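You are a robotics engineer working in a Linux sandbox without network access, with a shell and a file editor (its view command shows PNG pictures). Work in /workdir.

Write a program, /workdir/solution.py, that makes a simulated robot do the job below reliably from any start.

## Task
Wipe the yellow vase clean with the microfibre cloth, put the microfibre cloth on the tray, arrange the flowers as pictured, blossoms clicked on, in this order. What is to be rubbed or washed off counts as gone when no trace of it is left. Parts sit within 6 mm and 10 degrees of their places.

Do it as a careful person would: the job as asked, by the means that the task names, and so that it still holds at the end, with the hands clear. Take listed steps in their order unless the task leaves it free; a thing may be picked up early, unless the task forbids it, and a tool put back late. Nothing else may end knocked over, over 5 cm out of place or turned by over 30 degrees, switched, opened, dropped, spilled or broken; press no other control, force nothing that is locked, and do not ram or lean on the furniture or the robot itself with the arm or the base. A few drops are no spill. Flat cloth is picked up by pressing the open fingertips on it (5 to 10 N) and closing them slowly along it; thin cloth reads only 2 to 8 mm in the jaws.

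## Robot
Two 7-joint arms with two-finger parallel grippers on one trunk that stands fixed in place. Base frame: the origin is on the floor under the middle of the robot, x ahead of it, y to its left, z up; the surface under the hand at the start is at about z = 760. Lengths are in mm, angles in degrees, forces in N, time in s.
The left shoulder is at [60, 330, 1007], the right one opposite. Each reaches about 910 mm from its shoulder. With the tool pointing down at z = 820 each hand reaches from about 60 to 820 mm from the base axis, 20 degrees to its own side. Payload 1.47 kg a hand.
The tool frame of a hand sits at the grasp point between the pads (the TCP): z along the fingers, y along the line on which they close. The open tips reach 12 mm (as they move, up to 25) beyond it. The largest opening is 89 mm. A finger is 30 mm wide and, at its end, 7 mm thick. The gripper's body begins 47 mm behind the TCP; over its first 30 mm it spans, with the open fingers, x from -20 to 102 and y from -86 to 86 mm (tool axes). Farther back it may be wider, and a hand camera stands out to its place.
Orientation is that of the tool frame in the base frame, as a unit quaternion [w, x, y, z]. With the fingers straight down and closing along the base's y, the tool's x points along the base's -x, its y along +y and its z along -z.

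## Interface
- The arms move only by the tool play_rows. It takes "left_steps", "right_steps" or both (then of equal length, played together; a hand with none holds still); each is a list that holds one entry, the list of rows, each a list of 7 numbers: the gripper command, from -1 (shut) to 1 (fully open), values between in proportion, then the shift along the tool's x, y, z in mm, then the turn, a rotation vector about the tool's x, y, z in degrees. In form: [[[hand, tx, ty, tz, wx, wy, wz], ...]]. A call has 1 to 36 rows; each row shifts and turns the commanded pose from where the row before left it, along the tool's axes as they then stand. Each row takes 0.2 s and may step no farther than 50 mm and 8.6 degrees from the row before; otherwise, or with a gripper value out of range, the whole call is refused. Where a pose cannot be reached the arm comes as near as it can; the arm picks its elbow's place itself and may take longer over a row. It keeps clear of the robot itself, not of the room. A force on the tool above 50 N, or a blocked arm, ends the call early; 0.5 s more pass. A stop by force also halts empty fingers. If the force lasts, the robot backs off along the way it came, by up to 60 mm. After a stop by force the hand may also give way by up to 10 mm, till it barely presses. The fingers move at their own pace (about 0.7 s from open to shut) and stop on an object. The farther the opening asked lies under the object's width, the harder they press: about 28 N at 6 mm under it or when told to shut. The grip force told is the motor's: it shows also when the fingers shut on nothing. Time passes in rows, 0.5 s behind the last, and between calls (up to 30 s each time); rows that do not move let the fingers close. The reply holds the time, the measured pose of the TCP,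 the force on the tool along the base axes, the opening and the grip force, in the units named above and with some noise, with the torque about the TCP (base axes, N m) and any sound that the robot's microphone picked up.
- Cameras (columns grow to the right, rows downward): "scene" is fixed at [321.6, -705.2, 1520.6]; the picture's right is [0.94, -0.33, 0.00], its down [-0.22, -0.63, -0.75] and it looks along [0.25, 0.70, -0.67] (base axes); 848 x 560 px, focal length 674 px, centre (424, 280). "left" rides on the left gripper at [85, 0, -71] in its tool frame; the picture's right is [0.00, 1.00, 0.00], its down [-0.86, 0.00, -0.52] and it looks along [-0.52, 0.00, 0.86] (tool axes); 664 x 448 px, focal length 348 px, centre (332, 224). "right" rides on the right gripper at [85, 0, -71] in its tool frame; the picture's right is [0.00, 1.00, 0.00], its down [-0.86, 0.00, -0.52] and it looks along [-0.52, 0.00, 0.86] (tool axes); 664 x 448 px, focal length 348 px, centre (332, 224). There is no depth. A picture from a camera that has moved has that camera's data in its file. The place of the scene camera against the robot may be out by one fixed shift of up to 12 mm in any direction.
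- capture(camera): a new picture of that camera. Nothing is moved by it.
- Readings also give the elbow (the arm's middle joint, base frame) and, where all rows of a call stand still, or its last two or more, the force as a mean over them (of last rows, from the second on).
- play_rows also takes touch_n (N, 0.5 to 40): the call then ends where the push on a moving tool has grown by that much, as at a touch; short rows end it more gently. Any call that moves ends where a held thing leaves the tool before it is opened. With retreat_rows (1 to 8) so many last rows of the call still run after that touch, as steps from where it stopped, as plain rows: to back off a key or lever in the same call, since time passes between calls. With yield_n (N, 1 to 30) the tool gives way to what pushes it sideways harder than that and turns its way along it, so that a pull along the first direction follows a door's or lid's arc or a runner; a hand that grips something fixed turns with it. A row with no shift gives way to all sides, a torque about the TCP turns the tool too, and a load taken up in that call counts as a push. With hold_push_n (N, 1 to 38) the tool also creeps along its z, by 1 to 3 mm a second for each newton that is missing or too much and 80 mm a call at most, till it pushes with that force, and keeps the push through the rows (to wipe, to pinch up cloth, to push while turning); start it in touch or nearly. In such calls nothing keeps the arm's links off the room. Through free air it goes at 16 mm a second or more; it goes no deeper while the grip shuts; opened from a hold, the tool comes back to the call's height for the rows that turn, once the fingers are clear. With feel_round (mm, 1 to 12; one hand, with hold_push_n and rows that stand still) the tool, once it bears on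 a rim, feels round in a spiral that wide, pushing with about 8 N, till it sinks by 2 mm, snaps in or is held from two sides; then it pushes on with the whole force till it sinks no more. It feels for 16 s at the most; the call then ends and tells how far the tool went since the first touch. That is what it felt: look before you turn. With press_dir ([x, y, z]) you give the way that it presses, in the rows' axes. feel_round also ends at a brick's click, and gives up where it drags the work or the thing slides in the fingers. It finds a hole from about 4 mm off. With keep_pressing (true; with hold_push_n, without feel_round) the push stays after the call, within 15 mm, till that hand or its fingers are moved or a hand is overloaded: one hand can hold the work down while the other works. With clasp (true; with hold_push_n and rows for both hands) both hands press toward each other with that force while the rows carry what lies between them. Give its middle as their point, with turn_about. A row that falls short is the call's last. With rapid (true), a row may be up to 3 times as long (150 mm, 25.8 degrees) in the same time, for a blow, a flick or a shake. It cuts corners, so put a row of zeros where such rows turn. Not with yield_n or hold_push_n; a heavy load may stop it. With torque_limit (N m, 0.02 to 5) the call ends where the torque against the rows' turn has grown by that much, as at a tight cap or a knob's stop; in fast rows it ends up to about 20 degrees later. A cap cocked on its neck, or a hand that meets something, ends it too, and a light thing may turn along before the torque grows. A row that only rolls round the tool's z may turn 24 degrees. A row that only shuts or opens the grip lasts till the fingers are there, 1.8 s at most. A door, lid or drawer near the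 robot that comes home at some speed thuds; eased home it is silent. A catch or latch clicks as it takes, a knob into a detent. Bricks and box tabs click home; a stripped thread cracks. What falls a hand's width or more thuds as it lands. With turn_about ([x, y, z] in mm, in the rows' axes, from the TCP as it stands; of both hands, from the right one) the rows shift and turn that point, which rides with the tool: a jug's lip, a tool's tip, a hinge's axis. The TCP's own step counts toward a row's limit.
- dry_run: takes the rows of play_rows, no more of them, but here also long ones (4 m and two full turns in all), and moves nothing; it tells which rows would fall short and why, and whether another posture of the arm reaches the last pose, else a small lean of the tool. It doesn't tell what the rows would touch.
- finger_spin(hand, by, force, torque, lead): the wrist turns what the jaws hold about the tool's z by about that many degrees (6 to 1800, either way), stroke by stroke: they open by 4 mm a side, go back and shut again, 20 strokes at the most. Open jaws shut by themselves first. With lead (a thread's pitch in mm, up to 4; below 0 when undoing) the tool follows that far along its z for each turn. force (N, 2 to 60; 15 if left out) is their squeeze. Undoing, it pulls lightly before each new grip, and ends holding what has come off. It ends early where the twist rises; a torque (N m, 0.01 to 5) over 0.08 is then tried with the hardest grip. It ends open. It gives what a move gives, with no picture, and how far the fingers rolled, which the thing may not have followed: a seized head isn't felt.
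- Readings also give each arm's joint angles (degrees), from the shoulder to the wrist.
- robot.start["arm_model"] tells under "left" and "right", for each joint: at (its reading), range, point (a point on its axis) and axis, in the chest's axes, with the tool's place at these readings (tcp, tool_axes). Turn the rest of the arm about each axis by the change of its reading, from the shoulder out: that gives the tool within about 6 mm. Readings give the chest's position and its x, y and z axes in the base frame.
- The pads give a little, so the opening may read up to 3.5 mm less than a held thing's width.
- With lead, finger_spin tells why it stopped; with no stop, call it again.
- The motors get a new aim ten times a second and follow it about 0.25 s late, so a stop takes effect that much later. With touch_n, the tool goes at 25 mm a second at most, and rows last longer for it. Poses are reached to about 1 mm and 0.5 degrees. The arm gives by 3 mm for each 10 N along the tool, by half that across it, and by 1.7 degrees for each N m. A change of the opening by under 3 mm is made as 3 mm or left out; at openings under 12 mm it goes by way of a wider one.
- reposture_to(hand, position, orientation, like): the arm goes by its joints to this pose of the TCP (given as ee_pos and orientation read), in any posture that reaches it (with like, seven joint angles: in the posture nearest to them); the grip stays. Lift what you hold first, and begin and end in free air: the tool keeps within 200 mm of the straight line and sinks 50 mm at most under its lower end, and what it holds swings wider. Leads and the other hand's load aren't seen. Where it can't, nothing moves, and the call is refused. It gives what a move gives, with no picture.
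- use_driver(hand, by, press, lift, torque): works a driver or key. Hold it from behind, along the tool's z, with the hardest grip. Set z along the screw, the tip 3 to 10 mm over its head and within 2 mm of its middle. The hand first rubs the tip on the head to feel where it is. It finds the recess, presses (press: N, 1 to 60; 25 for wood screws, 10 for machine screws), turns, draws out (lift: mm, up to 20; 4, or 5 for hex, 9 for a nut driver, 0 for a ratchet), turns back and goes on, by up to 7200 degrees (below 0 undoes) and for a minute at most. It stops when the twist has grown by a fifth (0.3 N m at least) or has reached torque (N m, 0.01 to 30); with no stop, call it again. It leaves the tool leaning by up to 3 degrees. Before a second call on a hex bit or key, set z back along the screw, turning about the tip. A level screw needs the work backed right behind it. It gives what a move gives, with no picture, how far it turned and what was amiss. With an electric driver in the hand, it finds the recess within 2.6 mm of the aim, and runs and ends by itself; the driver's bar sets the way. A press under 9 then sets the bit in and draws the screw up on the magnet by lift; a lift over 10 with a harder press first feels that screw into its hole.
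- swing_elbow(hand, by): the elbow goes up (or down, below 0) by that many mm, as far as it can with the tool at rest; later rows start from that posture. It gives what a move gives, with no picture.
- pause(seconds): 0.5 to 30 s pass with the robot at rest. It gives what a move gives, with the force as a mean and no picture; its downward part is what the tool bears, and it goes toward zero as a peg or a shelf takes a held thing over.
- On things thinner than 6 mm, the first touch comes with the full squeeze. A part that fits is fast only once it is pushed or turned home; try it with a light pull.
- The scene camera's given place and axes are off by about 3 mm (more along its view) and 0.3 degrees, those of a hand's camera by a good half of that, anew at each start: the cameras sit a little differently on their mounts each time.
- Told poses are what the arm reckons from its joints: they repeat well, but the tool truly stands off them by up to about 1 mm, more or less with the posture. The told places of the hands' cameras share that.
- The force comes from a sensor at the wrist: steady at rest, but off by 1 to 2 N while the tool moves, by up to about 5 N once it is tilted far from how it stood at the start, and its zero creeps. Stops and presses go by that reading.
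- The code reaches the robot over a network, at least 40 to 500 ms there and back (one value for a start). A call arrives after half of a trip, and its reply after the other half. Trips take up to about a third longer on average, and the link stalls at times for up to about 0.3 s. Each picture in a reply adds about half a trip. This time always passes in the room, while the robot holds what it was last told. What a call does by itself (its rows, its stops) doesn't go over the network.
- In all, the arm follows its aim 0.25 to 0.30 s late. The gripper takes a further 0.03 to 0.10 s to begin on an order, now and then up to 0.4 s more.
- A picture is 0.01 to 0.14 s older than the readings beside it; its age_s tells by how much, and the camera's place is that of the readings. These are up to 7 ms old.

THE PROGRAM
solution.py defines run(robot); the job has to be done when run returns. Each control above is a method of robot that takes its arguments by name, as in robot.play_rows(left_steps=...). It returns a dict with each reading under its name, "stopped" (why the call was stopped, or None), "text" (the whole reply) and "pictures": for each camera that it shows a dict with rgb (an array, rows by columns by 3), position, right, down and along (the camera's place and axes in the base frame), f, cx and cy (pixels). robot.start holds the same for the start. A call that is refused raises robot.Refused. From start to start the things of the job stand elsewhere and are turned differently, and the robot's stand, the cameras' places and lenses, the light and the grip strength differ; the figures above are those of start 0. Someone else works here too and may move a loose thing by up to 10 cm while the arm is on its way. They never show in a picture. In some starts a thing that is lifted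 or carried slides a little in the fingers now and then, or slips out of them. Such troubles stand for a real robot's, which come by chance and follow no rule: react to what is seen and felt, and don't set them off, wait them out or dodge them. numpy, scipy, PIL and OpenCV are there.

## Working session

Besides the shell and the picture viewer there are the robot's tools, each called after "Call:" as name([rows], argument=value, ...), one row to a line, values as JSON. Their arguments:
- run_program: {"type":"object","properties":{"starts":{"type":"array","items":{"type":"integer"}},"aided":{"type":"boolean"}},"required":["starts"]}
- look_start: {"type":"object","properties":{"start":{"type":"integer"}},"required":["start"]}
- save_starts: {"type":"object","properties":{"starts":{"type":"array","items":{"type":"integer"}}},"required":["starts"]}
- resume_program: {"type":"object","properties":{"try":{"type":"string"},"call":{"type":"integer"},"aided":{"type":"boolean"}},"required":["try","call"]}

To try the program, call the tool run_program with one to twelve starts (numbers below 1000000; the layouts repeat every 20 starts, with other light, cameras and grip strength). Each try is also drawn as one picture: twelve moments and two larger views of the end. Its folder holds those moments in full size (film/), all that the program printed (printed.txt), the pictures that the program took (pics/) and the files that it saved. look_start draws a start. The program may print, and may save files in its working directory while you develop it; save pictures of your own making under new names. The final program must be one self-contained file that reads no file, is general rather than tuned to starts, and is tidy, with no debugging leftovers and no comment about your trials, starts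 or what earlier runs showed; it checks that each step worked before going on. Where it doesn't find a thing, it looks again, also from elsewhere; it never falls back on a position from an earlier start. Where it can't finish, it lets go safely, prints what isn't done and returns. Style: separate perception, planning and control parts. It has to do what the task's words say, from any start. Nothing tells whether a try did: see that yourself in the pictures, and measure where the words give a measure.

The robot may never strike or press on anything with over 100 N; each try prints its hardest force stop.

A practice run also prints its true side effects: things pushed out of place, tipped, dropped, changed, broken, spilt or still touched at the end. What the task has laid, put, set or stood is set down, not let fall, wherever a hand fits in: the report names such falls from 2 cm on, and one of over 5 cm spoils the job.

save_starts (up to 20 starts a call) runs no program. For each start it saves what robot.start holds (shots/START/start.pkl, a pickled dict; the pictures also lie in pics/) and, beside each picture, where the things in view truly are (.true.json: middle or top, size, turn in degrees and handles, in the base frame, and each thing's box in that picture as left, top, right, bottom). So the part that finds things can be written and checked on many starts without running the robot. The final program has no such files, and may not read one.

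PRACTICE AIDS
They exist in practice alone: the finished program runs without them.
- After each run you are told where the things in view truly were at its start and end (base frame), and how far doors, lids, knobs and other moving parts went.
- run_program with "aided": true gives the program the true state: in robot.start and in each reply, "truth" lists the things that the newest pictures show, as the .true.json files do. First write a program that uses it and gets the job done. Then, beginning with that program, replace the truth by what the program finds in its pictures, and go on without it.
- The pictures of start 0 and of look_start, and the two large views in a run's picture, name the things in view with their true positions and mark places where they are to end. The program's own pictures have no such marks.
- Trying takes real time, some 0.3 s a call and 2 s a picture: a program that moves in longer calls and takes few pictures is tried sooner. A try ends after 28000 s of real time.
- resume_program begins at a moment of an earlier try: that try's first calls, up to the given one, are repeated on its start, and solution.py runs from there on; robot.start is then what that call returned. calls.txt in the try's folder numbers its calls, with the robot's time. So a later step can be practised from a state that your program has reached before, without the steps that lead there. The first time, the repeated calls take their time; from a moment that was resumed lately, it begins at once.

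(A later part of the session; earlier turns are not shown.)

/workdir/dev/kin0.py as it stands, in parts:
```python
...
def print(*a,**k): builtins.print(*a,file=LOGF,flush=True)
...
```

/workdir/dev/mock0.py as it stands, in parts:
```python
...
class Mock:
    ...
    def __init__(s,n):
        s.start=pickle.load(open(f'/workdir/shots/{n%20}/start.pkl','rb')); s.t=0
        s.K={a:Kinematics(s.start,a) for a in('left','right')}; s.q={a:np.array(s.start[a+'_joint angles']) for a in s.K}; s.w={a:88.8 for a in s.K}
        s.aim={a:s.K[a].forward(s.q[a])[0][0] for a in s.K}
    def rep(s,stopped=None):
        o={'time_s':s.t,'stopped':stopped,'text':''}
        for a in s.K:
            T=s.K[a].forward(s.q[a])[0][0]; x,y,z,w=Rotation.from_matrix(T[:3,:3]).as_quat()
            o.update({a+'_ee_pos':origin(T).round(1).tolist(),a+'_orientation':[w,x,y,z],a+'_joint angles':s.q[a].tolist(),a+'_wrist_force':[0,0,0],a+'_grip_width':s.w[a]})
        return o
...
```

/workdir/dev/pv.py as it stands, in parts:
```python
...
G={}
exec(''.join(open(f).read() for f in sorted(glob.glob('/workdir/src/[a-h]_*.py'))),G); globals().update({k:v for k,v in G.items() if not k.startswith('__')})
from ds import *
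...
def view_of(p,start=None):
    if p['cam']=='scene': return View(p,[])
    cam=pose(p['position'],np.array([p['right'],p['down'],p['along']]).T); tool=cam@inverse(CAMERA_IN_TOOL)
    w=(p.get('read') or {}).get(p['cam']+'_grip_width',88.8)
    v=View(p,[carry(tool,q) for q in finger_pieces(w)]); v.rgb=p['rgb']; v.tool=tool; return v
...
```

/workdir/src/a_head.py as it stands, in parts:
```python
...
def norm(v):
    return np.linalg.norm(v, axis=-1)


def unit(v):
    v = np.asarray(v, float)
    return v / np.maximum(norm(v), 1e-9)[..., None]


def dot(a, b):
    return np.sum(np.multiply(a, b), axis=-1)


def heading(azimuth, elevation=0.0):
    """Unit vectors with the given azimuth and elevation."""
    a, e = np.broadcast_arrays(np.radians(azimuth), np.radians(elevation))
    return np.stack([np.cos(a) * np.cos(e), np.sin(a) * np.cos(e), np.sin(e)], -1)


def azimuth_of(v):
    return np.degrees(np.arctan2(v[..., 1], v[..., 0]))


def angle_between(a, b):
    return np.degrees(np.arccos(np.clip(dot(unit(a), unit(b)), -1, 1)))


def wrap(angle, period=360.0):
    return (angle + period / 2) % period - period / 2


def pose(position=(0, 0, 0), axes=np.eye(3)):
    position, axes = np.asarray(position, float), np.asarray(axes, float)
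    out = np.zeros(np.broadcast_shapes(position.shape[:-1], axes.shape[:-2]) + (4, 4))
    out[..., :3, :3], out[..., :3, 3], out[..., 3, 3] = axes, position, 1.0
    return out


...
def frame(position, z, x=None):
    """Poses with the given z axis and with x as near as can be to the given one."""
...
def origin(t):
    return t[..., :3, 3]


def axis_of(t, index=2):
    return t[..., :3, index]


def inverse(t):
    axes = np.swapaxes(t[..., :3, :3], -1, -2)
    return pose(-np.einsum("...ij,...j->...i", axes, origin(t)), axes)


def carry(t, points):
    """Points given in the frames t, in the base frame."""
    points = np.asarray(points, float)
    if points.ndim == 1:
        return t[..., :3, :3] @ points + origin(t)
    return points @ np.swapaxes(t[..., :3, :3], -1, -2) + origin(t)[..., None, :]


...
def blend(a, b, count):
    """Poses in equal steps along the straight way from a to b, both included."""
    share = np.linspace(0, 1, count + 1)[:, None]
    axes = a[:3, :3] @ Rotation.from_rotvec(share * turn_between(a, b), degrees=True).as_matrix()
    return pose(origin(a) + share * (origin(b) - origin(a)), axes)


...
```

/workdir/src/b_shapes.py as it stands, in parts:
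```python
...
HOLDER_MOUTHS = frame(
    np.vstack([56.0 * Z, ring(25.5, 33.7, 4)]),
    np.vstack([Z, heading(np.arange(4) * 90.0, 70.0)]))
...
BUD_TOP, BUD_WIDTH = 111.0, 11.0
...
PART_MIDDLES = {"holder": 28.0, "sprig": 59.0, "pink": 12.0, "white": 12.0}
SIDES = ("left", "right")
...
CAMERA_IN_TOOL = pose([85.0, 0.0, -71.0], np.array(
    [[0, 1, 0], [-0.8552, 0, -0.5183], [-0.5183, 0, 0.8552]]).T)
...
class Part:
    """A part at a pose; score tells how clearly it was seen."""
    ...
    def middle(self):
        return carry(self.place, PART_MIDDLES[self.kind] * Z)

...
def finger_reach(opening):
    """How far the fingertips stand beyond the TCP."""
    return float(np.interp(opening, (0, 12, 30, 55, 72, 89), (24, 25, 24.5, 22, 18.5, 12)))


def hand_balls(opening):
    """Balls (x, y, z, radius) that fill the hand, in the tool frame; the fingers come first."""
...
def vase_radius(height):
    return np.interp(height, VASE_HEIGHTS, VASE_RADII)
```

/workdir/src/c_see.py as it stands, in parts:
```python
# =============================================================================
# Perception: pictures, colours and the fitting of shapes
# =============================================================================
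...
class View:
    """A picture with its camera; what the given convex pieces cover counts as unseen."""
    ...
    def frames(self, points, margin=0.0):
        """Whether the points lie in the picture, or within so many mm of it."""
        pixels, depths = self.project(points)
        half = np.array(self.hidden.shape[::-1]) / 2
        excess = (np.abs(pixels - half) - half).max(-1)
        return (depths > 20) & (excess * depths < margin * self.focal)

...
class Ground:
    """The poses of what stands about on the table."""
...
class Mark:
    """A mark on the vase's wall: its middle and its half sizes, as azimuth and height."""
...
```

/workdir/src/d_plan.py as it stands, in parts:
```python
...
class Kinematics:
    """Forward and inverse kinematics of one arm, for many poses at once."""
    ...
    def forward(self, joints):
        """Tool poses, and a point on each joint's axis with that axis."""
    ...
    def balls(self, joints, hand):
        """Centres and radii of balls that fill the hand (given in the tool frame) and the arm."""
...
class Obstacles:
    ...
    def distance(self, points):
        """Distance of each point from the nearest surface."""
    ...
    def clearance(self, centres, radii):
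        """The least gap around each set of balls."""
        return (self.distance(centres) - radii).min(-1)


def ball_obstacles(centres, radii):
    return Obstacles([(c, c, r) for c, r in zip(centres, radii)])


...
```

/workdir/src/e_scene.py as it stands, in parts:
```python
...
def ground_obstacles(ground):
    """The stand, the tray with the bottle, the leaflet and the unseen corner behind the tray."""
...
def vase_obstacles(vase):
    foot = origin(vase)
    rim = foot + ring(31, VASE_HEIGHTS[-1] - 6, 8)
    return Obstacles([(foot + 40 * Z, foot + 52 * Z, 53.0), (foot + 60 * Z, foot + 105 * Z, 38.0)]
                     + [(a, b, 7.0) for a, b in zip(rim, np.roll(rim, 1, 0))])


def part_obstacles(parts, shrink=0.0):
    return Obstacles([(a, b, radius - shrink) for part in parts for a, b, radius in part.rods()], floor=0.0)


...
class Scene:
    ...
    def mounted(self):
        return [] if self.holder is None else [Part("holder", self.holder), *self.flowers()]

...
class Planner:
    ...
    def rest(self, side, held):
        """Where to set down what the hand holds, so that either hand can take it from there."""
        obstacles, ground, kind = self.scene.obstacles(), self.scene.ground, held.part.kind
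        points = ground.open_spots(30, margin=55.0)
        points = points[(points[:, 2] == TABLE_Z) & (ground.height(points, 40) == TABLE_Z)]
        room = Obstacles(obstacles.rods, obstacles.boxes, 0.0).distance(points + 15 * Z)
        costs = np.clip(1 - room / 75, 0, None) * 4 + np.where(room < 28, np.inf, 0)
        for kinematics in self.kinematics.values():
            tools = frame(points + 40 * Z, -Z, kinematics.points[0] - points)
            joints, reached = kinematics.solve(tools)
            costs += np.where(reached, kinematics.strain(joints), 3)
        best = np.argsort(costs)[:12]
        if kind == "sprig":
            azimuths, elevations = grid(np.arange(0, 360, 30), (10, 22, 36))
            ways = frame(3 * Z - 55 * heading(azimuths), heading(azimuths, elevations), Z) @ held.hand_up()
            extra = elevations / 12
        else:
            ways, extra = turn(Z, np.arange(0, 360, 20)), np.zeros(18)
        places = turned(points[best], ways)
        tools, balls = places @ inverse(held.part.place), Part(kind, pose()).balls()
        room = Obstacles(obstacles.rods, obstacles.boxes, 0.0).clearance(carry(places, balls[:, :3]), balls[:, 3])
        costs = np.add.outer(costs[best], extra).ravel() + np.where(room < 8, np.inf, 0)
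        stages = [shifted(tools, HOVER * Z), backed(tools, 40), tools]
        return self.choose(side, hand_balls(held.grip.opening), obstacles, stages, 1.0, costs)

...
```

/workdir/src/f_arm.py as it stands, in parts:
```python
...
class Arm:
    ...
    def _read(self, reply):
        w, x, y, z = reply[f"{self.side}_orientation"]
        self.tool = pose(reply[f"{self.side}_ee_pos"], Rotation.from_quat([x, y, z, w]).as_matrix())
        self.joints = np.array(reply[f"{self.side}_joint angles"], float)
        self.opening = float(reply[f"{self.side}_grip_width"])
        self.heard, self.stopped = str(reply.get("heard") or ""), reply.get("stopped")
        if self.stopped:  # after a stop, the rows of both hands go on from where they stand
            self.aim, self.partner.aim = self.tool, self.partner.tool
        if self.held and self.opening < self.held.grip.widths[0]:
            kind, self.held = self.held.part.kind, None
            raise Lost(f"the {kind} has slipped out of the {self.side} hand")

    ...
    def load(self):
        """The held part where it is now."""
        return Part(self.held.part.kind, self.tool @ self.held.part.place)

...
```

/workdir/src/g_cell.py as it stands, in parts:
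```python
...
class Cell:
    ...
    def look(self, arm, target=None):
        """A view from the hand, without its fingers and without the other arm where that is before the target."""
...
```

```bash
cd /workdir/dev; cat > mock.py <<'E'
"""kinematic mock: python mock.py LAYOUT [v]"""
import sys,os,pickle,glob,time,traceback
import numpy as np
N=int(sys.argv[1]); VERB=len(sys.argv)>2
G={}
exec(compile(''.join(open(f).read() for f in sorted(glob.glob('/workdir/src/[a-h]_*.py'))),'/tmp/all_src.py','exec'),G); globals().update({k:v for k,v in G.items() if not k.startswith('__')})
open('/tmp/all_src.py','w').write(''.join(open(f).read() for f in sorted(glob.glob('/workdir/src/[a-h]_*.py'))))
np.set_printoptions(suppress=True,precision=1)
D=pickle.load(open(f'/workdir/v/scene{N}.pkl','rb'))
class W: pass
W.ground=Ground(**D['ground']); W.vase=D['vase'].copy(); W.cloth=D['cloth'].copy(); W.mark=D['mark']%360; W.dirty=True
W.parts=[Part(k,p.copy()) for k,p in D['parts']]; W.mounted=[]; W.pics=0; W.calls=0
for k,n in (('sprig',5),('pink',4),('white',1)):
    while sum(p.kind==k for p in W.parts)>n: W.parts.remove([p for p in W.parts if p.kind==k][-1])
    if sum(p.kind==k for p in W.parts)<n:
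        print('adding',k)
        W.parts.append(Part(k,frame((360,-267,770.5),heading(14,21),Z)@pose(-14*Z)) if k=='white' else Part(k,frame((330,-120,762.5),heading(-20,9))))
def say(*a): print('%6.1f'%R.t,*[np.round(x,1) if isinstance(x,(np.ndarray,float)) else x for x in a],flush=True)
class Mock:
    class Refused(Exception): pass
    def __init__(s,n):
        s.start=pickle.load(open(f'/workdir/shots/{n%20}/start.pkl','rb')); s.t=0
        s.K={a:Kinematics(s.start,a) for a in SIDES}; s.q={a:np.array(s.start[a+'_joint angles']) for a in s.K}; s.w={a:88.8 for a in s.K}
        s.aim={a:s.tool(a) for a in s.K}; s.held={a:None for a in s.K}; s.heard=''; s.worst={}
    def tool(s,a): return s.K[a].forward(s.q[a])[0][0]
    def rep(s,stopped=None):
        o={'time_s':s.t,'stopped':stopped,'text':'','heard':s.heard}; s.heard=''; W.calls+=1
        for a in s.K:
            T=s.tool(a); x,y,z,w=Rotation.from_matrix(T[:3,:3]).as_quat()
            o.update({a+'_ee_pos':origin(T).round(1).tolist(),a+'_orientation':[w,x,y,z],a+'_joint angles':s.q[a].tolist(),a+'_wrist_force':[0,0,0],a+'_grip_width':s.w[a]})
        if stopped: s.aim={a:s.tool(a) for a in s.K}
        return o
    def follow(s,a):
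        h=s.held[a]; T=s.tool(a)
        if h and h[0]=='vase':
            W.mark=h[2]+wrap(azimuth_of(axis_of(T,0))-h[1])
        elif h and h[0]!='cloth': h[0].place=T@h[1]
    def monitor(s,a,what):
        b=SIDES[1-SIDES.index(a)]; c,r=s.K[a].balls(s.q[a],hand_balls(s.w[a])); c2,r2=s.K[b].balls(s.q[b],hand_balls(s.w[b]))
        hs=[h[0] for h in s.held.values() if h]
        o=ball_obstacles(c2[0],r2); o.floor=0
        obs={'arm':(o,8),'ground':(ground_obstacles(W.ground),0),'parts':(part_obstacles([p for p in W.parts+W.mounted if p not in hs]),-3.2)}
        if not(s.held[a] and s.held[a][0]=='vase'): obs['vase']=(vase_obstacles(W.vase),0)
        for k,(o,lim) in obs.items():
            g=o.clearance(c,r)[0]
            if g<lim and g<s.worst.get((k,int(s.t/10)),99)-2: s.worst[(k,int(s.t/10))]=g; say('   GAP',what,a,k,float(g),origin(s.tool(a)),'ball',int((o.distance(c)-r).argmin()))
        if s.held[a] and isinstance(s.held[a][0],Part) and what=='swing':
            bl=s.held[a][0].balls(); g=(obs['ground'][0]+obs['parts'][0]+vase_obstacles(W.vase)).clearance(bl[:,:3],bl[:,3])
            if g<0: say('   LOADGAP',a,float(g))
    def contact(s,a):
        h=s.held[a]; T=s.tool(a); tip=carry(T,finger_reach(s.w[a])*Z)
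        if h is None: return W.cloth is not None and norm((tip-W.cloth)[:2])<50 and tip[2]<780
        if h[0]=='cloth': return tip[2]<783 or (norm((tip-origin(W.vase))[:2])<vase_radius(tip[2]-760)+20 and tip[2]<900)
        if h[0]=='vase': return False
        p=h[0]; bl=p.balls()
        if p.kind=='holder' and norm((origin(p.place)-origin(W.vase))[:2])<6: return origin(p.place)[2]<882
        for m in W.mounted:
            if p.kind=='sprig' and m.kind=='holder':
                for mo in m.place@HOLDER_MOUTHS:
                    l=carry(inverse(mo),origin(p.place))
                    if norm(l[:2])<3 and l[2]<-29.5: return True
            if p.kind in('pink','white') and m.kind=='sprig':
                l=carry(inverse(m.place),origin(p.place))
                if norm(l[:2])<2 and l[2]<BUD_TOP+0.5: return True
        return (bl[:,2]-bl[:,3]).min()<760.0
    def fingers(s,a,want):
        T=s.tool(a); h=s.held[a]
        if h:
            if want>s.w[a]+3:
                s.held[a]=None; s.w[a]=want
                if h[0]=='cloth': W.cloth=carry(T,24*Z)*(1,1,0)+760*Z; say('cloth laid',carry(inverse(W.ground.tray),W.cloth))
                elif h[0]=='vase': say('vase let go, mark',W.mark)
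                elif any(g and g[0] is h[0] for g in s.held.values()): say('handed over',origin(T))
                elif origin(h[0].place)[2]>860: W.parts.remove(h[0]); W.mounted.append(h[0]); say('MOUNTED',h[0].kind,a,origin(h[0].place)-origin(W.vase),'lean',float(angle_between(axis_of(T),-axis_of(h[0].place))),'q',s.q[a].round())
                else:
                    p=h[0]; say('set down',p.kind,origin(p.place),'tilt',float(angle_between(axis_of(p.place),Z)))
                    if p.kind=='sprig': p.place=frame(origin(p.place)*(1,1,0)+762.3*Z,heading(azimuth_of(axis_of(p.place)),9.5))
            return
        if want<s.w[a]:
            if want<20 and norm(origin(T)-origin(W.vase)-143*Z)<8: s.held[a]=('vase',azimuth_of(axis_of(T,0)),W.mark); s.w[a]=71.2; say('vase held',a,'q',s.q[a].round()); return
            tip=carry(T,24*Z)
            if want<5 and W.cloth is not None and norm((tip-W.cloth)[:2])<50 and tip[2]<790: s.held[a]=('cloth',); W.cloth=None; s.w[a]=12; say('cloth held',a,'lean',float(angle_between(axis_of(T),-Z))); return
            if want<5:
                best=min(((norm(carry(p.place,hh*Z)-carry(T,17*Z)),i,w,n) for i,p in enumerate(W.parts) for hh,w,n in {'holder':[(50,13.2,'tube')],'sprig':[(107,11.2,'bud'),(26,4.5,'stem'),(18,4.5,'stem'),(10,4.5,'stem'),(70,20,'leaves')]}.get(p.kind,[(22,32,'petals')])),default=(99,))
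                if best[0]<12:
                    p=W.parts[best[1]]; s.held[a]=(p,inverse(T)@p.place); s.w[a]=best[2]
                    say('took',p.kind,best[3],a,origin(T),'tool tilt',float(angle_between(axis_of(T),-Z)),'to axis',float(angle_between(axis_of(T),-axis_of(p.place))),'q',s.q[a].round()); return
        s.w[a]=want
    def play_rows(s,left_steps=None,right_steps=None,touch_n=None,hold_push_n=None,**k):
        a='left' if left_steps else 'right'; rows=(left_steps or right_steps)[0]; s.t+=0.8; assert len(rows)<=36
        for i,r in enumerate(rows):
            assert -1<=r[0]<=1 and np.linalg.norm(r[1:4])<=50 and np.linalg.norm(r[4:])<=8.6,r
            new=s.aim[a]@pose(r[1:4],Rotation.from_rotvec(r[4:],degrees=True).as_matrix()); s.t+=0.2
            for T in blend(s.aim[a],new,int(norm(r[1:4])*2)+1 if touch_n else 2)[1:]:
                q,ok=s.K[a].follow(s.q[a],T[None],8); s.q[a]=q[0]; s.follow(a)
                if not ok[0]: say('   SHORT',a,origin(T),s.q[a].round())
                if touch_n and s.contact(a): return s.rep('touch')
            s.aim[a]=new; s.fingers(a,(r[0]+1)*44.4); s.monitor(a,'rows')
            if s.held[a] and s.held[a][0]=='cloth' and s.contact(a) and origin(new)[2]>820 and abs(wrap(azimuth_of(origin(new)-origin(W.vase))-W.mark))<10: W.dirty=False
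        if hold_push_n and hold_push_n>10: s.heard='snap'
        if VERB: say('     rows',a,len(rows),origin(s.aim[a]))
        return s.rep()
    def reposture_to(s,hand,position,orientation,like):
        s.t+=1+abs(s.q[hand]-like).max()/45
        for q in np.linspace(s.q[hand],like,int(abs(s.q[hand]-like).max()/4)+2): s.q[hand]=q; s.follow(hand); s.monitor(hand,'swing')
        s.aim[hand]=s.tool(hand)
        if VERB: say('     swing',hand,origin(s.aim[hand]))
        return s.rep()
    def pause(s,seconds): s.t+=seconds; return s.rep()
    def capture(s,camera):
        W.pics+=1; s.t+=0.5; C=s.tool(camera)@CAMERA_IN_TOOL
        return {'pictures':{camera:dict(position=origin(C),right=axis_of(C,0),down=axis_of(C,1),along=axis_of(C,2),f=348,cx=332,cy=224,rgb=np.zeros((448,664,3),np.uint8),snap=[(p,p.place.copy()) for p in W.parts+W.mounted])}}
R=Mock(N)
_init,_within=View.__init__,View.within
def init(s,p,pieces): _init(s,p,pieces); s.base=pose(); s.snap=p['snap']
def within(s,place): v=_within(s,place); v.base=place; return v
View.__init__,View.within=init,within
def kind_of(look):
    if look is BUD_LOOK: return 'sprig'
    for d in (PART_LOOKS,RAISED_LOOKS):
        for k,v in d.items():
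            if v is look: return k
def fit_(views,look,place,spread,pivot=0.0,*a,**k):
    views=[v for v in views if v.frames(carry(place,pivot*Z),look.reach)]
    if not views: say('   no view of',kind_of(look)); return place,0.0
    if look is VASE_LOOK: return W.vase,0.5
    v=views[-1]; c=[inverse(v.base)@T for p,T in v.snap if p.kind==kind_of(look)]
    T=min(c,key=lambda T:norm(carry(T,60*Z*(kind_of(look)=='sprig'))-carry(place,60*Z*(kind_of(look)=='sprig'))))
    pt=carry(T,(111 if look is BUD_LOOK else PART_MIDDLES[kind_of(look)])*Z)
    if not any(v.frames(pt,0) for v in views): say('   out of view',kind_of(look)); return place,0.0
    return (T,0.55) if norm(origin(T)-origin(place))<15 else (place,0.05)
def find_parts_(views,kind,points,count):
    c=[Part(kind,p.place.copy(),0.55) for p in (W.parts if points[:,2].min()<800 else W.mounted) if p.kind==kind and norm((points-p.middle())[:,:2]).min()<10 and not any(h and h[0] is p for h in R.held.values())]
    c.sort(key=lambda p:norm((points.mean(0)-p.middle())[:2])); return c[:count]
def find_mark_(views,vase,least):
    seen=np.array([a for a in np.arange(0,360,1.5) if any(dot(unit(v.position-origin(vase)-80*Z-45*heading(a)),heading(a,20))>0.35 and v.frames(origin(vase)+80*Z+45*heading(a),0) for v in views)])
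    vis=len(seen) and np.abs(wrap(seen-W.mark)).min()<3
    return (Mark(W.mark,80,14,15) if W.dirty and vis else None),seen
G.update(fit=fit_,match=lambda *a:0.5,find_parts=find_parts_,find_vase=lambda v,a=None:(W.vase,0.5),find_cloth=lambda v:(W.cloth,1.0),find_mark=find_mark_)
Ground.find=classmethod(lambda c,v:W.ground)
TIMES={}
for cls,names in ((Planner,'pick put rest handover view cloth wipe'),(Reach,'path')):
    for n in names.split():
        def mk(f,n):
            def g(*a,**k):
                t=time.process_time()
                try: return f(*a,**k)
                finally: e=TIMES.setdefault(n,[0,0,0]); d=time.process_time()-t; e[0]+=1; e[1]+=d; e[2]=max(e[2],d)
            return g
        setattr(cls,n,mk(getattr(cls,n),n))
t0=time.time()
try: G['run'](R)
except Exception: traceback.print_exc()
say('END layout',N,'mounted',len(W.mounted),'dirty',W.dirty,'calls',W.calls,'pics',W.pics,'cpu',time.time()-t0,{k:(v[0],round(v[1],1),round(v[2],1)) for k,v in TIMES.items()})
E
OMP_NUM_THREADS=1 python mock.py 0 2>&1 | tail -80
```

```text
  56.3 vase held right q [  41.   37.    0.   75.   -0.   67. -103.]
  68.9 cloth held left lean 8.0
 101.2 cloth laid [-29.6  14.8   0. ]
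 110.5 vase let go, mark 174.0
 129.8 took holder tube right [ 456.8 -209.5  836.4] tool tilt 1.0 to axis 0.0 q [ 17.   1.  -0. 140.  -0.  38. -29.]
 144.2 MOUNTED holder right [  0.   -0.  121.6] lean 0.0 q [ 41.  36.  -0.  70.   0.  74. -49.]
 166.1 took sprig bud right [ 410.3 -177.9  801.4] tool tilt 68.9 to axis 10.0 q [ -12.   15.    4.  152.   93.   66. -146.]
 180.6 MOUNTED sprig right [  0.1   0.  148. ] lean 10.0 q [  45.   28.   -2.   70.   -7.   75. -130.]
 202.3 took sprig stem right [ 658.8 -293.4  787.1] tool tilt 0.0 to axis 74.7 q [  3.  37.   0.  95.  -0.  47. -65.]
 220.6 took sprig bud left [420.  338.8 894. ] tool tilt 60.0 to axis 0.0 q [-36.   8.   5. 132.  48.  83.   4.]
 221.6 handed over [420.  246.  864.2]
 239.2 MOUNTED sprig left [ 10.8  10.8 127.4] lean 0.0 q [11. 25.  4. 77. 15. 88. -3.]
 261.7 took sprig stem right [ 530.4 -310.   787.3] tool tilt 0.0 to axis 80.9 q [  2.  17.   0. 128.   0.  35. -21.]
 280.7 took sprig bud left [519.4 330.9 894. ] tool tilt 60.0 to axis 0.0 q [-25.  38.   7.  88.  33. 102. -25.]
 281.7 handed over [471.7 248.2 864.9]
 299.1 MOUNTED sprig left [-10.9  10.8 127.3] lean 0.0 q [ 22. -12.  -1. 129.  11.  45. -15.]
 320.9 took sprig leaves left [551.8 -53.1 801.7] tool tilt 15.0 to axis 64.9 q [31. 46.  4. 78. 12. 64. 70.]
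 331.6 set down sprig [335.  200.1 764.7] tilt 80.0
 346.1 took sprig stem left [360.6 200.1 786.5] tool tilt 0.0 to axis 80.5 q [ 23.  -5.  -0. 158.   0.  27.  23.]
 364.4 took sprig bud right [ 521.9 -248.9  895.7] tool tilt 55.4 to axis 10.0 q [-13.  36.   7.  88.  31. 100. -78.]
 365.4 handed over [ 472.2 -169.2  862.1]
 382.5 MOUNTED sprig right [ 10.9 -10.8 127.5] lean 10.0 q [  30.   34.    3.   65.   10.   79. -133.]
Trouble: no sprig part is seen within reach.
Trouble: no sprig part is seen within reach.
Trouble: no sprig part is seen within reach.
Trouble: no sprig part is seen within reach.
Trouble: no sprig part is seen within reach.
Trouble: no sprig part is seen within reach.
Trouble: no sprig part is seen within reach.
Trouble: no sprig part is seen within reach.
 556.9 END layout 0 mounted 5 dirty False calls 293 pics 140 cpu 27.1 {'path': (119, 6.0, 1.8), 'view': (6, 0.4, 0.1), 'cloth': (4, 0.5, 0.2), 'wipe': (1, 0.4, 0.4), 'put': (145, 2.9, 0.0), 'pick': (20, 6.5, 0.9), 'handover': (4, 1.2, 0.4), 'rest': (1, 0.2, 0.2)}
```

```bash
cd /workdir/dev; cat >> mock.py <<'E'
if os.environ.get('X'): exec(open(os.environ['X']).read())
E
cat > /tmp/x.py <<'E'
for p in W.parts: print(p.kind,origin(p.place),axis_of(p.place).round(2), p.middle())
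print('stand',origin(W.ground.stand),azimuth_of(axis_of(W.ground.stand,0)),'tray',origin(W.ground.tray),'vase',origin(W.vase))
E
X=/tmp/x.py OMP_NUM_THREADS=1 python mock.py 0 2>&1 | tail -9; for i in 1 2 3 4 5 6 9; do OMP_NUM_THREADS=1 python mock.py $i > /tmp/mock$i.txt 2>&1; done &  for i in 10 11 12 13 14 15 19; do OMP_NUM_THREADS=1 python mock.py $i > /tmp/mock$i.txt 2>&1; done; wait; for i in 1 2 3 4 5 6 9 10 11 12 13 14 15 19; do echo == $i; grep -v -E "took|MOUNTED|handed|held|laid|let go" /tmp/mock$i.txt | uniq -c | cut -c1-170 | head -14; done
```

```text
Trouble: no sprig part is seen within reach.
 556.9 END layout 0 mounted 5 dirty False calls 293 pics 140 cpu 29.2 {'path': (119, 6.5, 1.7), 'view': (6, 0.4, 0.1), 'cloth': (4, 0.5, 0.2), 'wipe': (1, 0.4, 0.4), 'put': (145, 3.1, 0.0), 'pick': (20, 7.0, 0.9), 'handover': (4, 1.3, 0.4), 'rest': (1, 0.2, 0.2)}
sprig [ 574.9 -225.2  770.8] [0.7 0.7 0.2] [ 614.3 -183.   782.9]
white [355.  -68.8 757.6] [0. 0. 1.] [355.1 -68.7 769.6]
pink [ 421.5 -281.2  758. ] [0. 0. 1.] [ 421.5 -281.2  770. ]
pink [391.  -10.7 756.7] [0. 0. 1.] [391.  -10.7 768.7]
pink [ 531.5 -240.   766.8] [-0.  0.  1.] [ 531.3 -239.9  778.8]
pink [453.  111.4 762.2] [0. 0. 1.] [453.  111.6 774.2]
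stand [ 534.4 -138.6  760. ] 1.9826237391664032 tray [804.9 176.8 760. ] vase [541.6  92.4 760. ]
== 1
      1   96.4    GAP rows left arm 7.4 [730.2 252.  903. ] ball 64
      1   96.8    GAP rows left arm 4.5 [730.2 252.  849. ] ball 65
      1  100.6    GAP rows left arm 4.5 [730.2 252.  848.4] ball 65
      1  281.4    GAP rows right ground -3.8 [514.4 -63.2 800.5] ball 23
      8 Trouble: no pink part is seen within reach.
      1  731.9 END layout 1 mounted 10 dirty False calls 406 pics 187 cpu 31.9 {'path': (137, 4.7, 0.6), 'view': (6, 0.4, 0.1), 'cloth': (4, 0.5, 0.2), 'wipe': (1, 0.5, 0
== 2
      6 Trouble: the cloth is out of reach.
      1  239.1 END layout 2 mounted 0 dirty True calls 127 pics 38 cpu 9.7 {'path': (41, 0.4, 0.0), 'view': (24, 1.5, 0.1), 'cloth': (18, 1.8, 0.2), 'wipe': (6, 2.7, 0.5)
== 3
      8 Trouble: no pink part is seen within reach.
      1  693.6 END layout 3 mounted 8 dirty False calls 374 pics 173 cpu 31.4 {'path': (133, 5.5, 0.5), 'view': (6, 0.4, 0.1), 'cloth': (4, 0.6, 0.3), 'wipe': (1, 0.8, 0.
== 4
      1  123.6    GAP swing left arm 6.3 [ 251.4 -320.6  884. ] ball 62
      1  129.4    GAP rows left arm 3.2 [ 239.6 -331.7  823.3] ball 63
      1  130.4    GAP rows left arm 3.2 [ 239.6 -331.7  823.3] ball 63
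      1  391.4    GAP rows right ground -1.3 [ 355.2 -254.9  801.2] ball 9
      1  399.3 set down sprig [ 242.6 -472.3  764.7] tilt 80.0
      1  655.3 END layout 4 mounted 11 dirty False calls 384 pics 148 cpu 35.9 {'path': (76, 9.7, 1.4), 'view': (6, 0.4, 0.1), 'cloth': (4, 0.7, 0.3), 'wipe': (1, 0.9, 0.
== 5
      6 Trouble: the mark cannot be reached.
      1  117.9 END layout 5 mounted 0 dirty True calls 46 pics 20 cpu 7.2 {'path': (34, 0.4, 0.0), 'view': (24, 1.7, 0.1), 'cloth': (12, 0.6, 0.1), 'wipe': (6, 2.8, 0.5)}
== 6
      1  256.2    GAP swing right parts -21.1 [499.6 -50.7 965.6] ball 47
      1  256.2    GAP swing right parts -35.3 [494.  -28.2 955.2] ball 47
      1  256.2    GAP swing right vase -4.3 [478.6  16.6 933.7] ball 23
      1  256.2    GAP swing right vase -6.9 [468.8  38.7 922.7] ball 23
      1  256.2    GAP swing right vase -8.9 [457.6  60.4 911.5] ball 36
      1  256.2    GAP swing right arm 0.7 [381.1 160.4 853.5] ball 63
      1  256.2    GAP swing right arm -29.4 [361.9 178.1 841.5] ball 63
      1  256.2    GAP swing right arm -56.8 [341.6 194.8 829.4] ball 63
      1  256.2    GAP swing right arm -78.8 [320.1 210.4 817.2] ball 63
      1  260.6    GAP swing right arm -78.8 [320.1 210.4 817.2] ball 63
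      1  268.8    LOADGAP right -3.4
      1  268.8    LOADGAP right -9.7
      1  268.8    LOADGAP right -11.2
      1  268.8    LOADGAP right -7.7
== 9
      1 adding white
      1   65.2    GAP rows left arm 7.7 [624.  203.2 821.2] ball 65
      1  100.3    GAP rows left arm 7.6 [630.9 184.5 816.7] ball 66
      1  101.9    GAP rows left arm 5.5 [630.9 184.5 806.8] ball 66
      8 Trouble: no sprig part is seen within reach.
      1  558.9 END layout 9 mounted 5 dirty False calls 293 pics 137 cpu 25.8 {'path': (120, 2.7, 0.4), 'view': (6, 0.4, 0.1), 'cloth': (4, 0.6, 0.3), 'wipe': (1, 0.9, 0.
== 10
      1   65.4    GAP rows left arm 4.6 [726.1 204.4 857.8] ball 65
      1   70.8    GAP rows left arm 4.2 [726.1 204.4 843.5] ball 65
      1   98.2    GAP rows left arm 6.7 [710.5 200.5 875.8] ball 65
      1   98.4    GAP rows left arm 3.6 [710.5 200.5 848.8] ball 65
      1  100.0    GAP rows left arm 5.3 [710.5 200.5 808.3] ball 65
      8 Trouble: no pink part is seen within reach.
      1  753.6 END layout 10 mounted 10 dirty False calls 415 pics 191 cpu 36.9 {'path': (141, 9.5, 4.0), 'view': (6, 0.4, 0.1), 'cloth': (4, 0.5, 0.3), 'wipe': (1, 0.5, 
== 11
      6 Trouble: the mark cannot be reached.
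      1  118.2 END layout 11 mounted 0 dirty True calls 46 pics 20 cpu 6.6 {'path': (34, 0.4, 0.0), 'view': (24, 1.6, 0.1), 'cloth': (12, 0.6, 0.1), 'wipe': (6, 2.7, 0.5)
== 12
      6 Trouble: the cloth is out of reach.
      1  245.5 END layout 12 mounted 0 dirty True calls 124 pics 38 cpu 10.1 {'path': (41, 0.4, 0.0), 'view': (24, 1.7, 0.1), 'cloth': (18, 1.4, 0.2), 'wipe': (6, 2.7, 0.
== 13
      1   97.7    GAP rows left arm 6.8 [732.6 145.2 903. ] ball 65
      1  101.9    GAP rows left arm 7.0 [732.6 145.2 848.4] ball 65
      8 Trouble: no sprig part is seen within reach.
      1  556.9 END layout 13 mounted 5 dirty False calls 288 pics 138 cpu 26.3 {'path': (120, 4.7, 2.8), 'view': (6, 0.4, 0.1), 'cloth': (4, 0.6, 0.3), 'wipe': (1, 0.5, 0
== 14
      8 Trouble: no sprig part is seen within reach.
      1  518.1 END layout 14 mounted 5 dirty False calls 261 pics 131 cpu 24.8 {'path': (114, 3.2, 1.1), 'view': (6, 0.4, 0.1), 'cloth': (4, 0.6, 0.3), 'wipe': (1, 0.5, 0
== 15
      1  124.7    GAP swing left arm 2.3 [ 253.6 -294.1  908.9] ball 62
      1  124.7    GAP swing left arm -8.0 [ 213.7 -314.9  888.8] ball 54
      1  130.6    GAP rows left arm -8.0 [ 212.2 -314.4  852.9] ball 54
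      1  134.6    GAP rows left arm -10.8 [ 211.3 -314.1  868.9] ball 54
      1  289.2    GAP rows right ground -3.1 [ 492.1 -378.1  793.7] ball 8
      1  496.4    GAP swing left arm -7.5 [ 227.  -197.6  883.7] ball 55
      1  496.4    GAP swing left arm -13.2 [ 200.6 -206.   855.8] ball 55
      1  501.2    GAP rows left arm -9.2 [ 217.2 -221.2  856.3] ball 55
      1  501.4    GAP rows left arm -13.2 [ 200.6 -206.   855.8] ball 55
      1  510.9    GAP swing left arm -7.2 [ 207.4 -200.6  856.4] ball 55
      1  634.5 END layout 15 mounted 11 dirty False calls 373 pics 146 cpu 33.9 {'path': (74, 9.3, 4.0), 'view': (6, 0.4, 0.1), 'cloth': (4, 0.6, 0.3), 'wipe': (1, 0.9, 0
== 19
      1 adding sprig
      6 Trouble: the cloth is out of reach.
      1  241.3 END layout 19 mounted 0 dirty True calls 127 pics 38 cpu 10.8 {'path': (41, 0.4, 0.0), 'view': (24, 1.7, 0.1), 'cloth': (18, 2.0, 0.2), 'wipe': (6, 3.0, 0.
```

```bash
cd /workdir; ls shots/0/pics; python - <<'E'
from PIL import Image
im=Image.open('/workdir/shots/0/pics/000_scene.png').convert('RGB'); im.resize((1272,840)).save('/workdir/v/m.png')
E
```

```text
000_left.json
000_left.png
000_left.true.json
000_right.json
000_right.png
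000_right.true.json
000_scene.json
000_scene.png
000_scene.true.json
```

View /workdir/v/m.png

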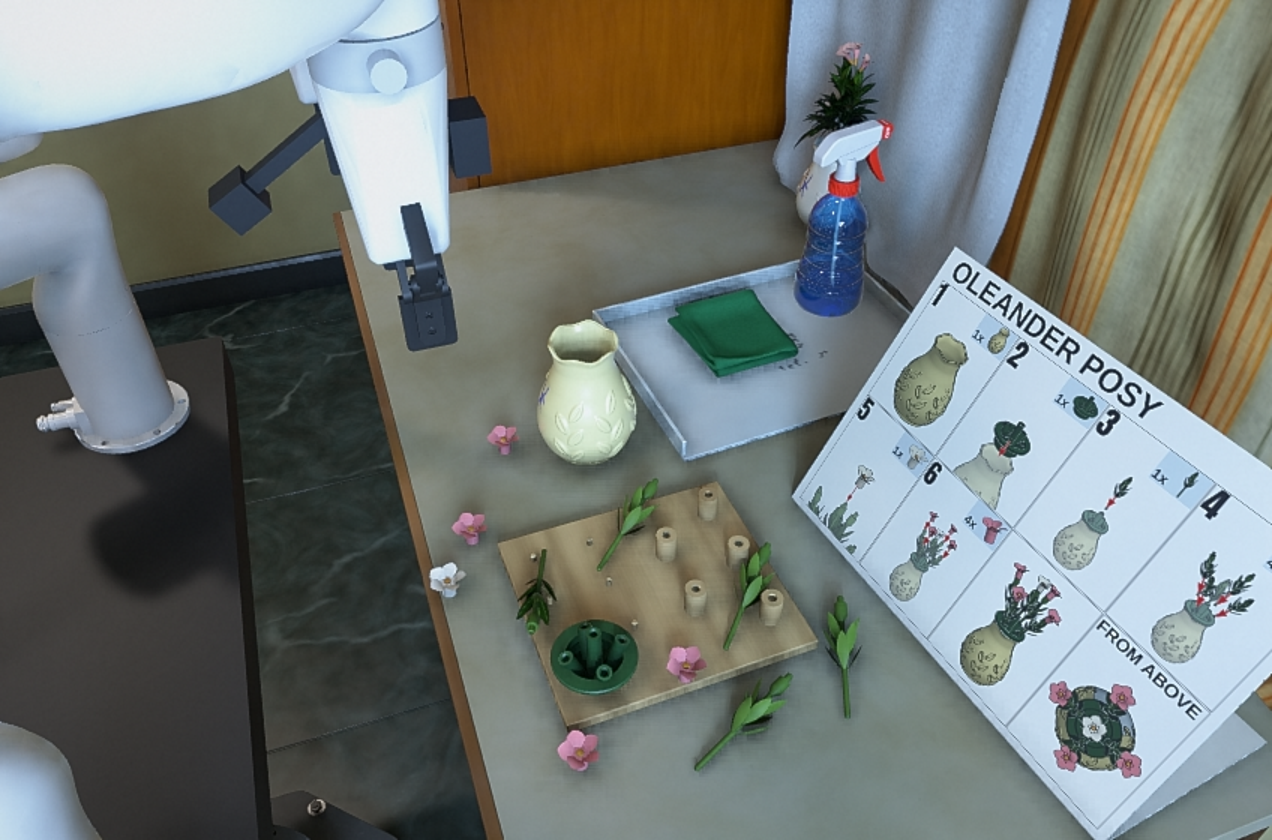

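```bash
cd /workdir/dev; cat > /tmp/x.py <<'E'
g=W.ground
for p in W.parts: print(p.kind,origin(p.place),axis_of(p.place).round(2), 'in stand',carry(inverse(g.stand),origin(p.place)),carry(inverse(g.stand),carry(p.place,(118 if p.kind=='sprig' else 22)*Z)),'to vase',norm((p.middle()-origin(W.vase))[:2]).round())
print('stand',origin(g.stand),azimuth_of(axis_of(g.stand,0)),'tray',origin(g.tray),'vase',origin(W.vase),'leaflet',origin(g.leaflet))
E
for i in 1 3 10 ; do X=/tmp/x.py OMP_NUM_THREADS=1 python mock.py $i | sed -n '/END/,$p' | tail -n +2 | sed "s/^/$i /"; done > /tmp/a.txt &  for i in 9 13 14 5 11; do X=/tmp/x.py OMP_NUM_THREADS=1 python mock.py $i | sed -n '/END/,$p' | tail -n +2| sed "s/^/$i /"; done > /tmp/b.txt; wait; cat /tmp/a.txt;  grep -v -E "^(9|13|14) (pink|white)" /tmp/b.txt
```

```text
1 pink [568.8  27.6 768.6] [-0.9  0.3  0.3] in stand [ 28.4 118.4   8.6] [  8.8 124.6  16.3] to vase 122.0
1 stand [539.2 -90.5 760. ] -0.5641767369083338 tray [803.6 204.5 760. ] vase [539.7 151.8 760. ] leaflet [ 860.7 -202.1  760. ]
3 pink [ 540.5 -240.4  771.9] [-0.  0.  1.] in stand [49.8 -0.8 11.9] [49.5 -0.2 33.9] to vase 258.0
3 pink [360.7   1.5 766.9] [0.9 0.2 0.3] in stand [-130.7  240.5    6.9] [-110.4  244.1   14.6] to vase 96.0
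3 pink [ 450.2 -353.1  765.3] [-0.1 -0.9  0.4] in stand [ -40.2 -113.8    5.3] [ -43.1 -133.8   14.1] to vase 372.0
3 stand [ 490.7 -239.4  760. ] -0.16964338033340912 tray [740.6  39.8 760. ] vase [467.5   7.1 760. ] leaflet [ 796.1 -364.2  760. ]
10 pink [ 348.4 -178.   766.1] [-0.4 -0.8  0.4] in stand [-140.6  -89.6    6.1] [-149.7 -107.9   14.3] to vase 362.0
10 stand [489.8 -89.7 760. ] -0.5536175303365595 tray [761.1 167.5 760. ] vase [500.6 138.7 760. ] leaflet [ 809.1 -202.3  760. ]
9 sprig [ 546.8 -108.6  757.6] [0.3 0.9 0.2] in stand [154.8 -14.8  -2.4] [186.2  95.3  26.1] to vase 281.0
9 stand [392.1 -93.  760. ] -0.27731510313299107 tray [660.9 163.7 760. ] vase [382.  161.6 760. ] leaflet [ 687.6 -223.6  760. ]
13 sprig [527.6 -90.1 776.5] [ 0.9 -0.5  0.2] in stand [41.2 56.9 16.5] [144.8   3.5  35.2] to vase 232.0
13 stand [ 486.2 -146.8  760. ] -0.22044755744188343 tray [747.5 144.  760. ] vase [472.3  89.  760. ] leaflet [ 803.3 -238.4  760. ]
14 sprig [ 474.7 -151.7  780.4] [ 0.9 -0.4  0.1] in stand [ 34.3 -11.3  20.4] [141.7 -57.3  37.2] to vase 274.0
14 stand [ 440.4 -140.4  760. ] -0.06774431734034396 tray [695.5 149.7 760. ] vase [429.7  80.5 760. ] leaflet [ 762.5 -264.5  760. ]
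5 holder [ 325.8 -120.   760.5] [-0.  0.  1.] in stand [-163.6  -79.9    0.5] [-164.4  -79.9   22.5] to vase 377.0
5 sprig [357.5 173.8 759.3] [-0.7 -0.7  0.2] in stand [-131.6  213.8   -0.7] [-216.4  134.2   19.1] to vase 190.0
5 sprig [ 678.9 -103.4  766.2] [-0.6  0.8  0.1] in stand [189.5 -63.6   6.2] [122.1  31.7  23.1] to vase 321.0
5 sprig [611.5 -34.1 760.1] [0.3 0.9 0.2] in stand [122.2   5.7   0.1] [153.  117.6  21.2] to vase 246.0
5 sprig [ 414.7 -123.7  775.3] [ 0.8 -0.6  0. ] in stand [-74.7 -83.8  15.3] [  23.7 -148.7   20.6] to vase 379.0
5 sprig [521.9 -62.2 773.5] [-0.  -0.1  1. ] in stand [ 32.6 -22.4  13.5] [ 28.8 -33.7 130.9] to vase 292.0
5 white [427.6 -62.  771.9] [-0.  0.  1.] in stand [-61.7 -22.1  11.9] [-61.9 -21.9  33.9] to vase 290.0
5 pink [359.8  59.4 758.8] [-0. -0.  1.] in stand [-129.5   99.4   -1.2] [-129.7   99.4   20.8] to vase 205.0
5 pink [318.7  -0.8 759.9] [ 0. -0.  1.] in stand [-170.6   39.2   -0.1] [-170.4   39.1   21.9] to vase 278.0
5 pink [437.5  52.3 771.4] [-0.  0.  1.] in stand [-51.7  92.3  11.4] [-51.9  92.3  33.4] to vase 176.0
5 pink [524.1 105.9 760.4] [-0. -0.  1.] in stand [ 34.8 145.7   0.4] [ 34.5 145.7  22.4] to vase 123.0
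5 stand [489.3 -39.9 760. ] 0.043110752529405515 tray [748.7 229.  760. ] vase [483.9 222.1 760. ] leaflet [ 809.2 -165.1  760. ]
11 holder [ 405.5 -148.6  769.8] [-0.3 -0.   0.9] in stand [-136.1 -108.2    9.8] [-143.2 -108.4   30.7] to vase 383.0
11 sprig [670.9  48.7 762.8] [ 0.6 -0.8  0.2] in stand [130.   88.1   2.8] [204.8  -1.1  22.4] to vase 267.0
11 sprig [582.8  67.8 777.3] [0.9 0.4 0.1] in stand [ 42.  107.6  17.3] [151.9 150.1  23. ] to vase 156.0
11 sprig [625.6 -54.  778.1] [-0.7 -0.8  0.1] in stand [ 84.3 -14.4  18.1] [   7.7 -102.4   35.6] to vase 310.0
11 sprig [398.8  35.9 776.8] [0.7 0.7 0.1] in stand [-142.1   76.4   16.8] [-62.6 163.3  23.2] to vase 161.0
11 sprig [693.5   1.4 819.6] [-0.9 -0.2 -0.4] in stand [152.4  40.8  59.6] [45.3 20.4 14.4] to vase 240.0
11 white [385.  -24.4 761.5] [ 0. -0.  1.] in stand [-156.2   16.2    1.5] [-156.    16.1   23.5] to vase 277.0
11 pink [ 529.  -183.8  760.8] [-0.  0.  1.] in stand [ -12.8 -143.9    0.8] [ -12.8 -143.5   22.8] to vase 392.0
11 pink [497.7  66.6 773.3] [0. 0. 1.] in stand [-43.2 106.7  13.3] [-43.1 106.7  35.3] to vase 146.0
11 pink [ 534.3 -124.7  773. ] [-0. -0.  1.] in stand [ -7.2 -84.7  13. ] [ -7.7 -84.8  35. ] to vase 333.0
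11 pink [583.1 -28.9 773.2] [ 0. -0.  1.] in stand [41.9 10.9 13.2] [42.1 10.6 35.2] to vase 242.0
11 stand [541.2 -39.9 760. ] 0.2208929060450478 tray [796.1 247.8 760. ] vase [536.  207.8 760. ] leaflet [ 845.7 -161.3  760. ]
```

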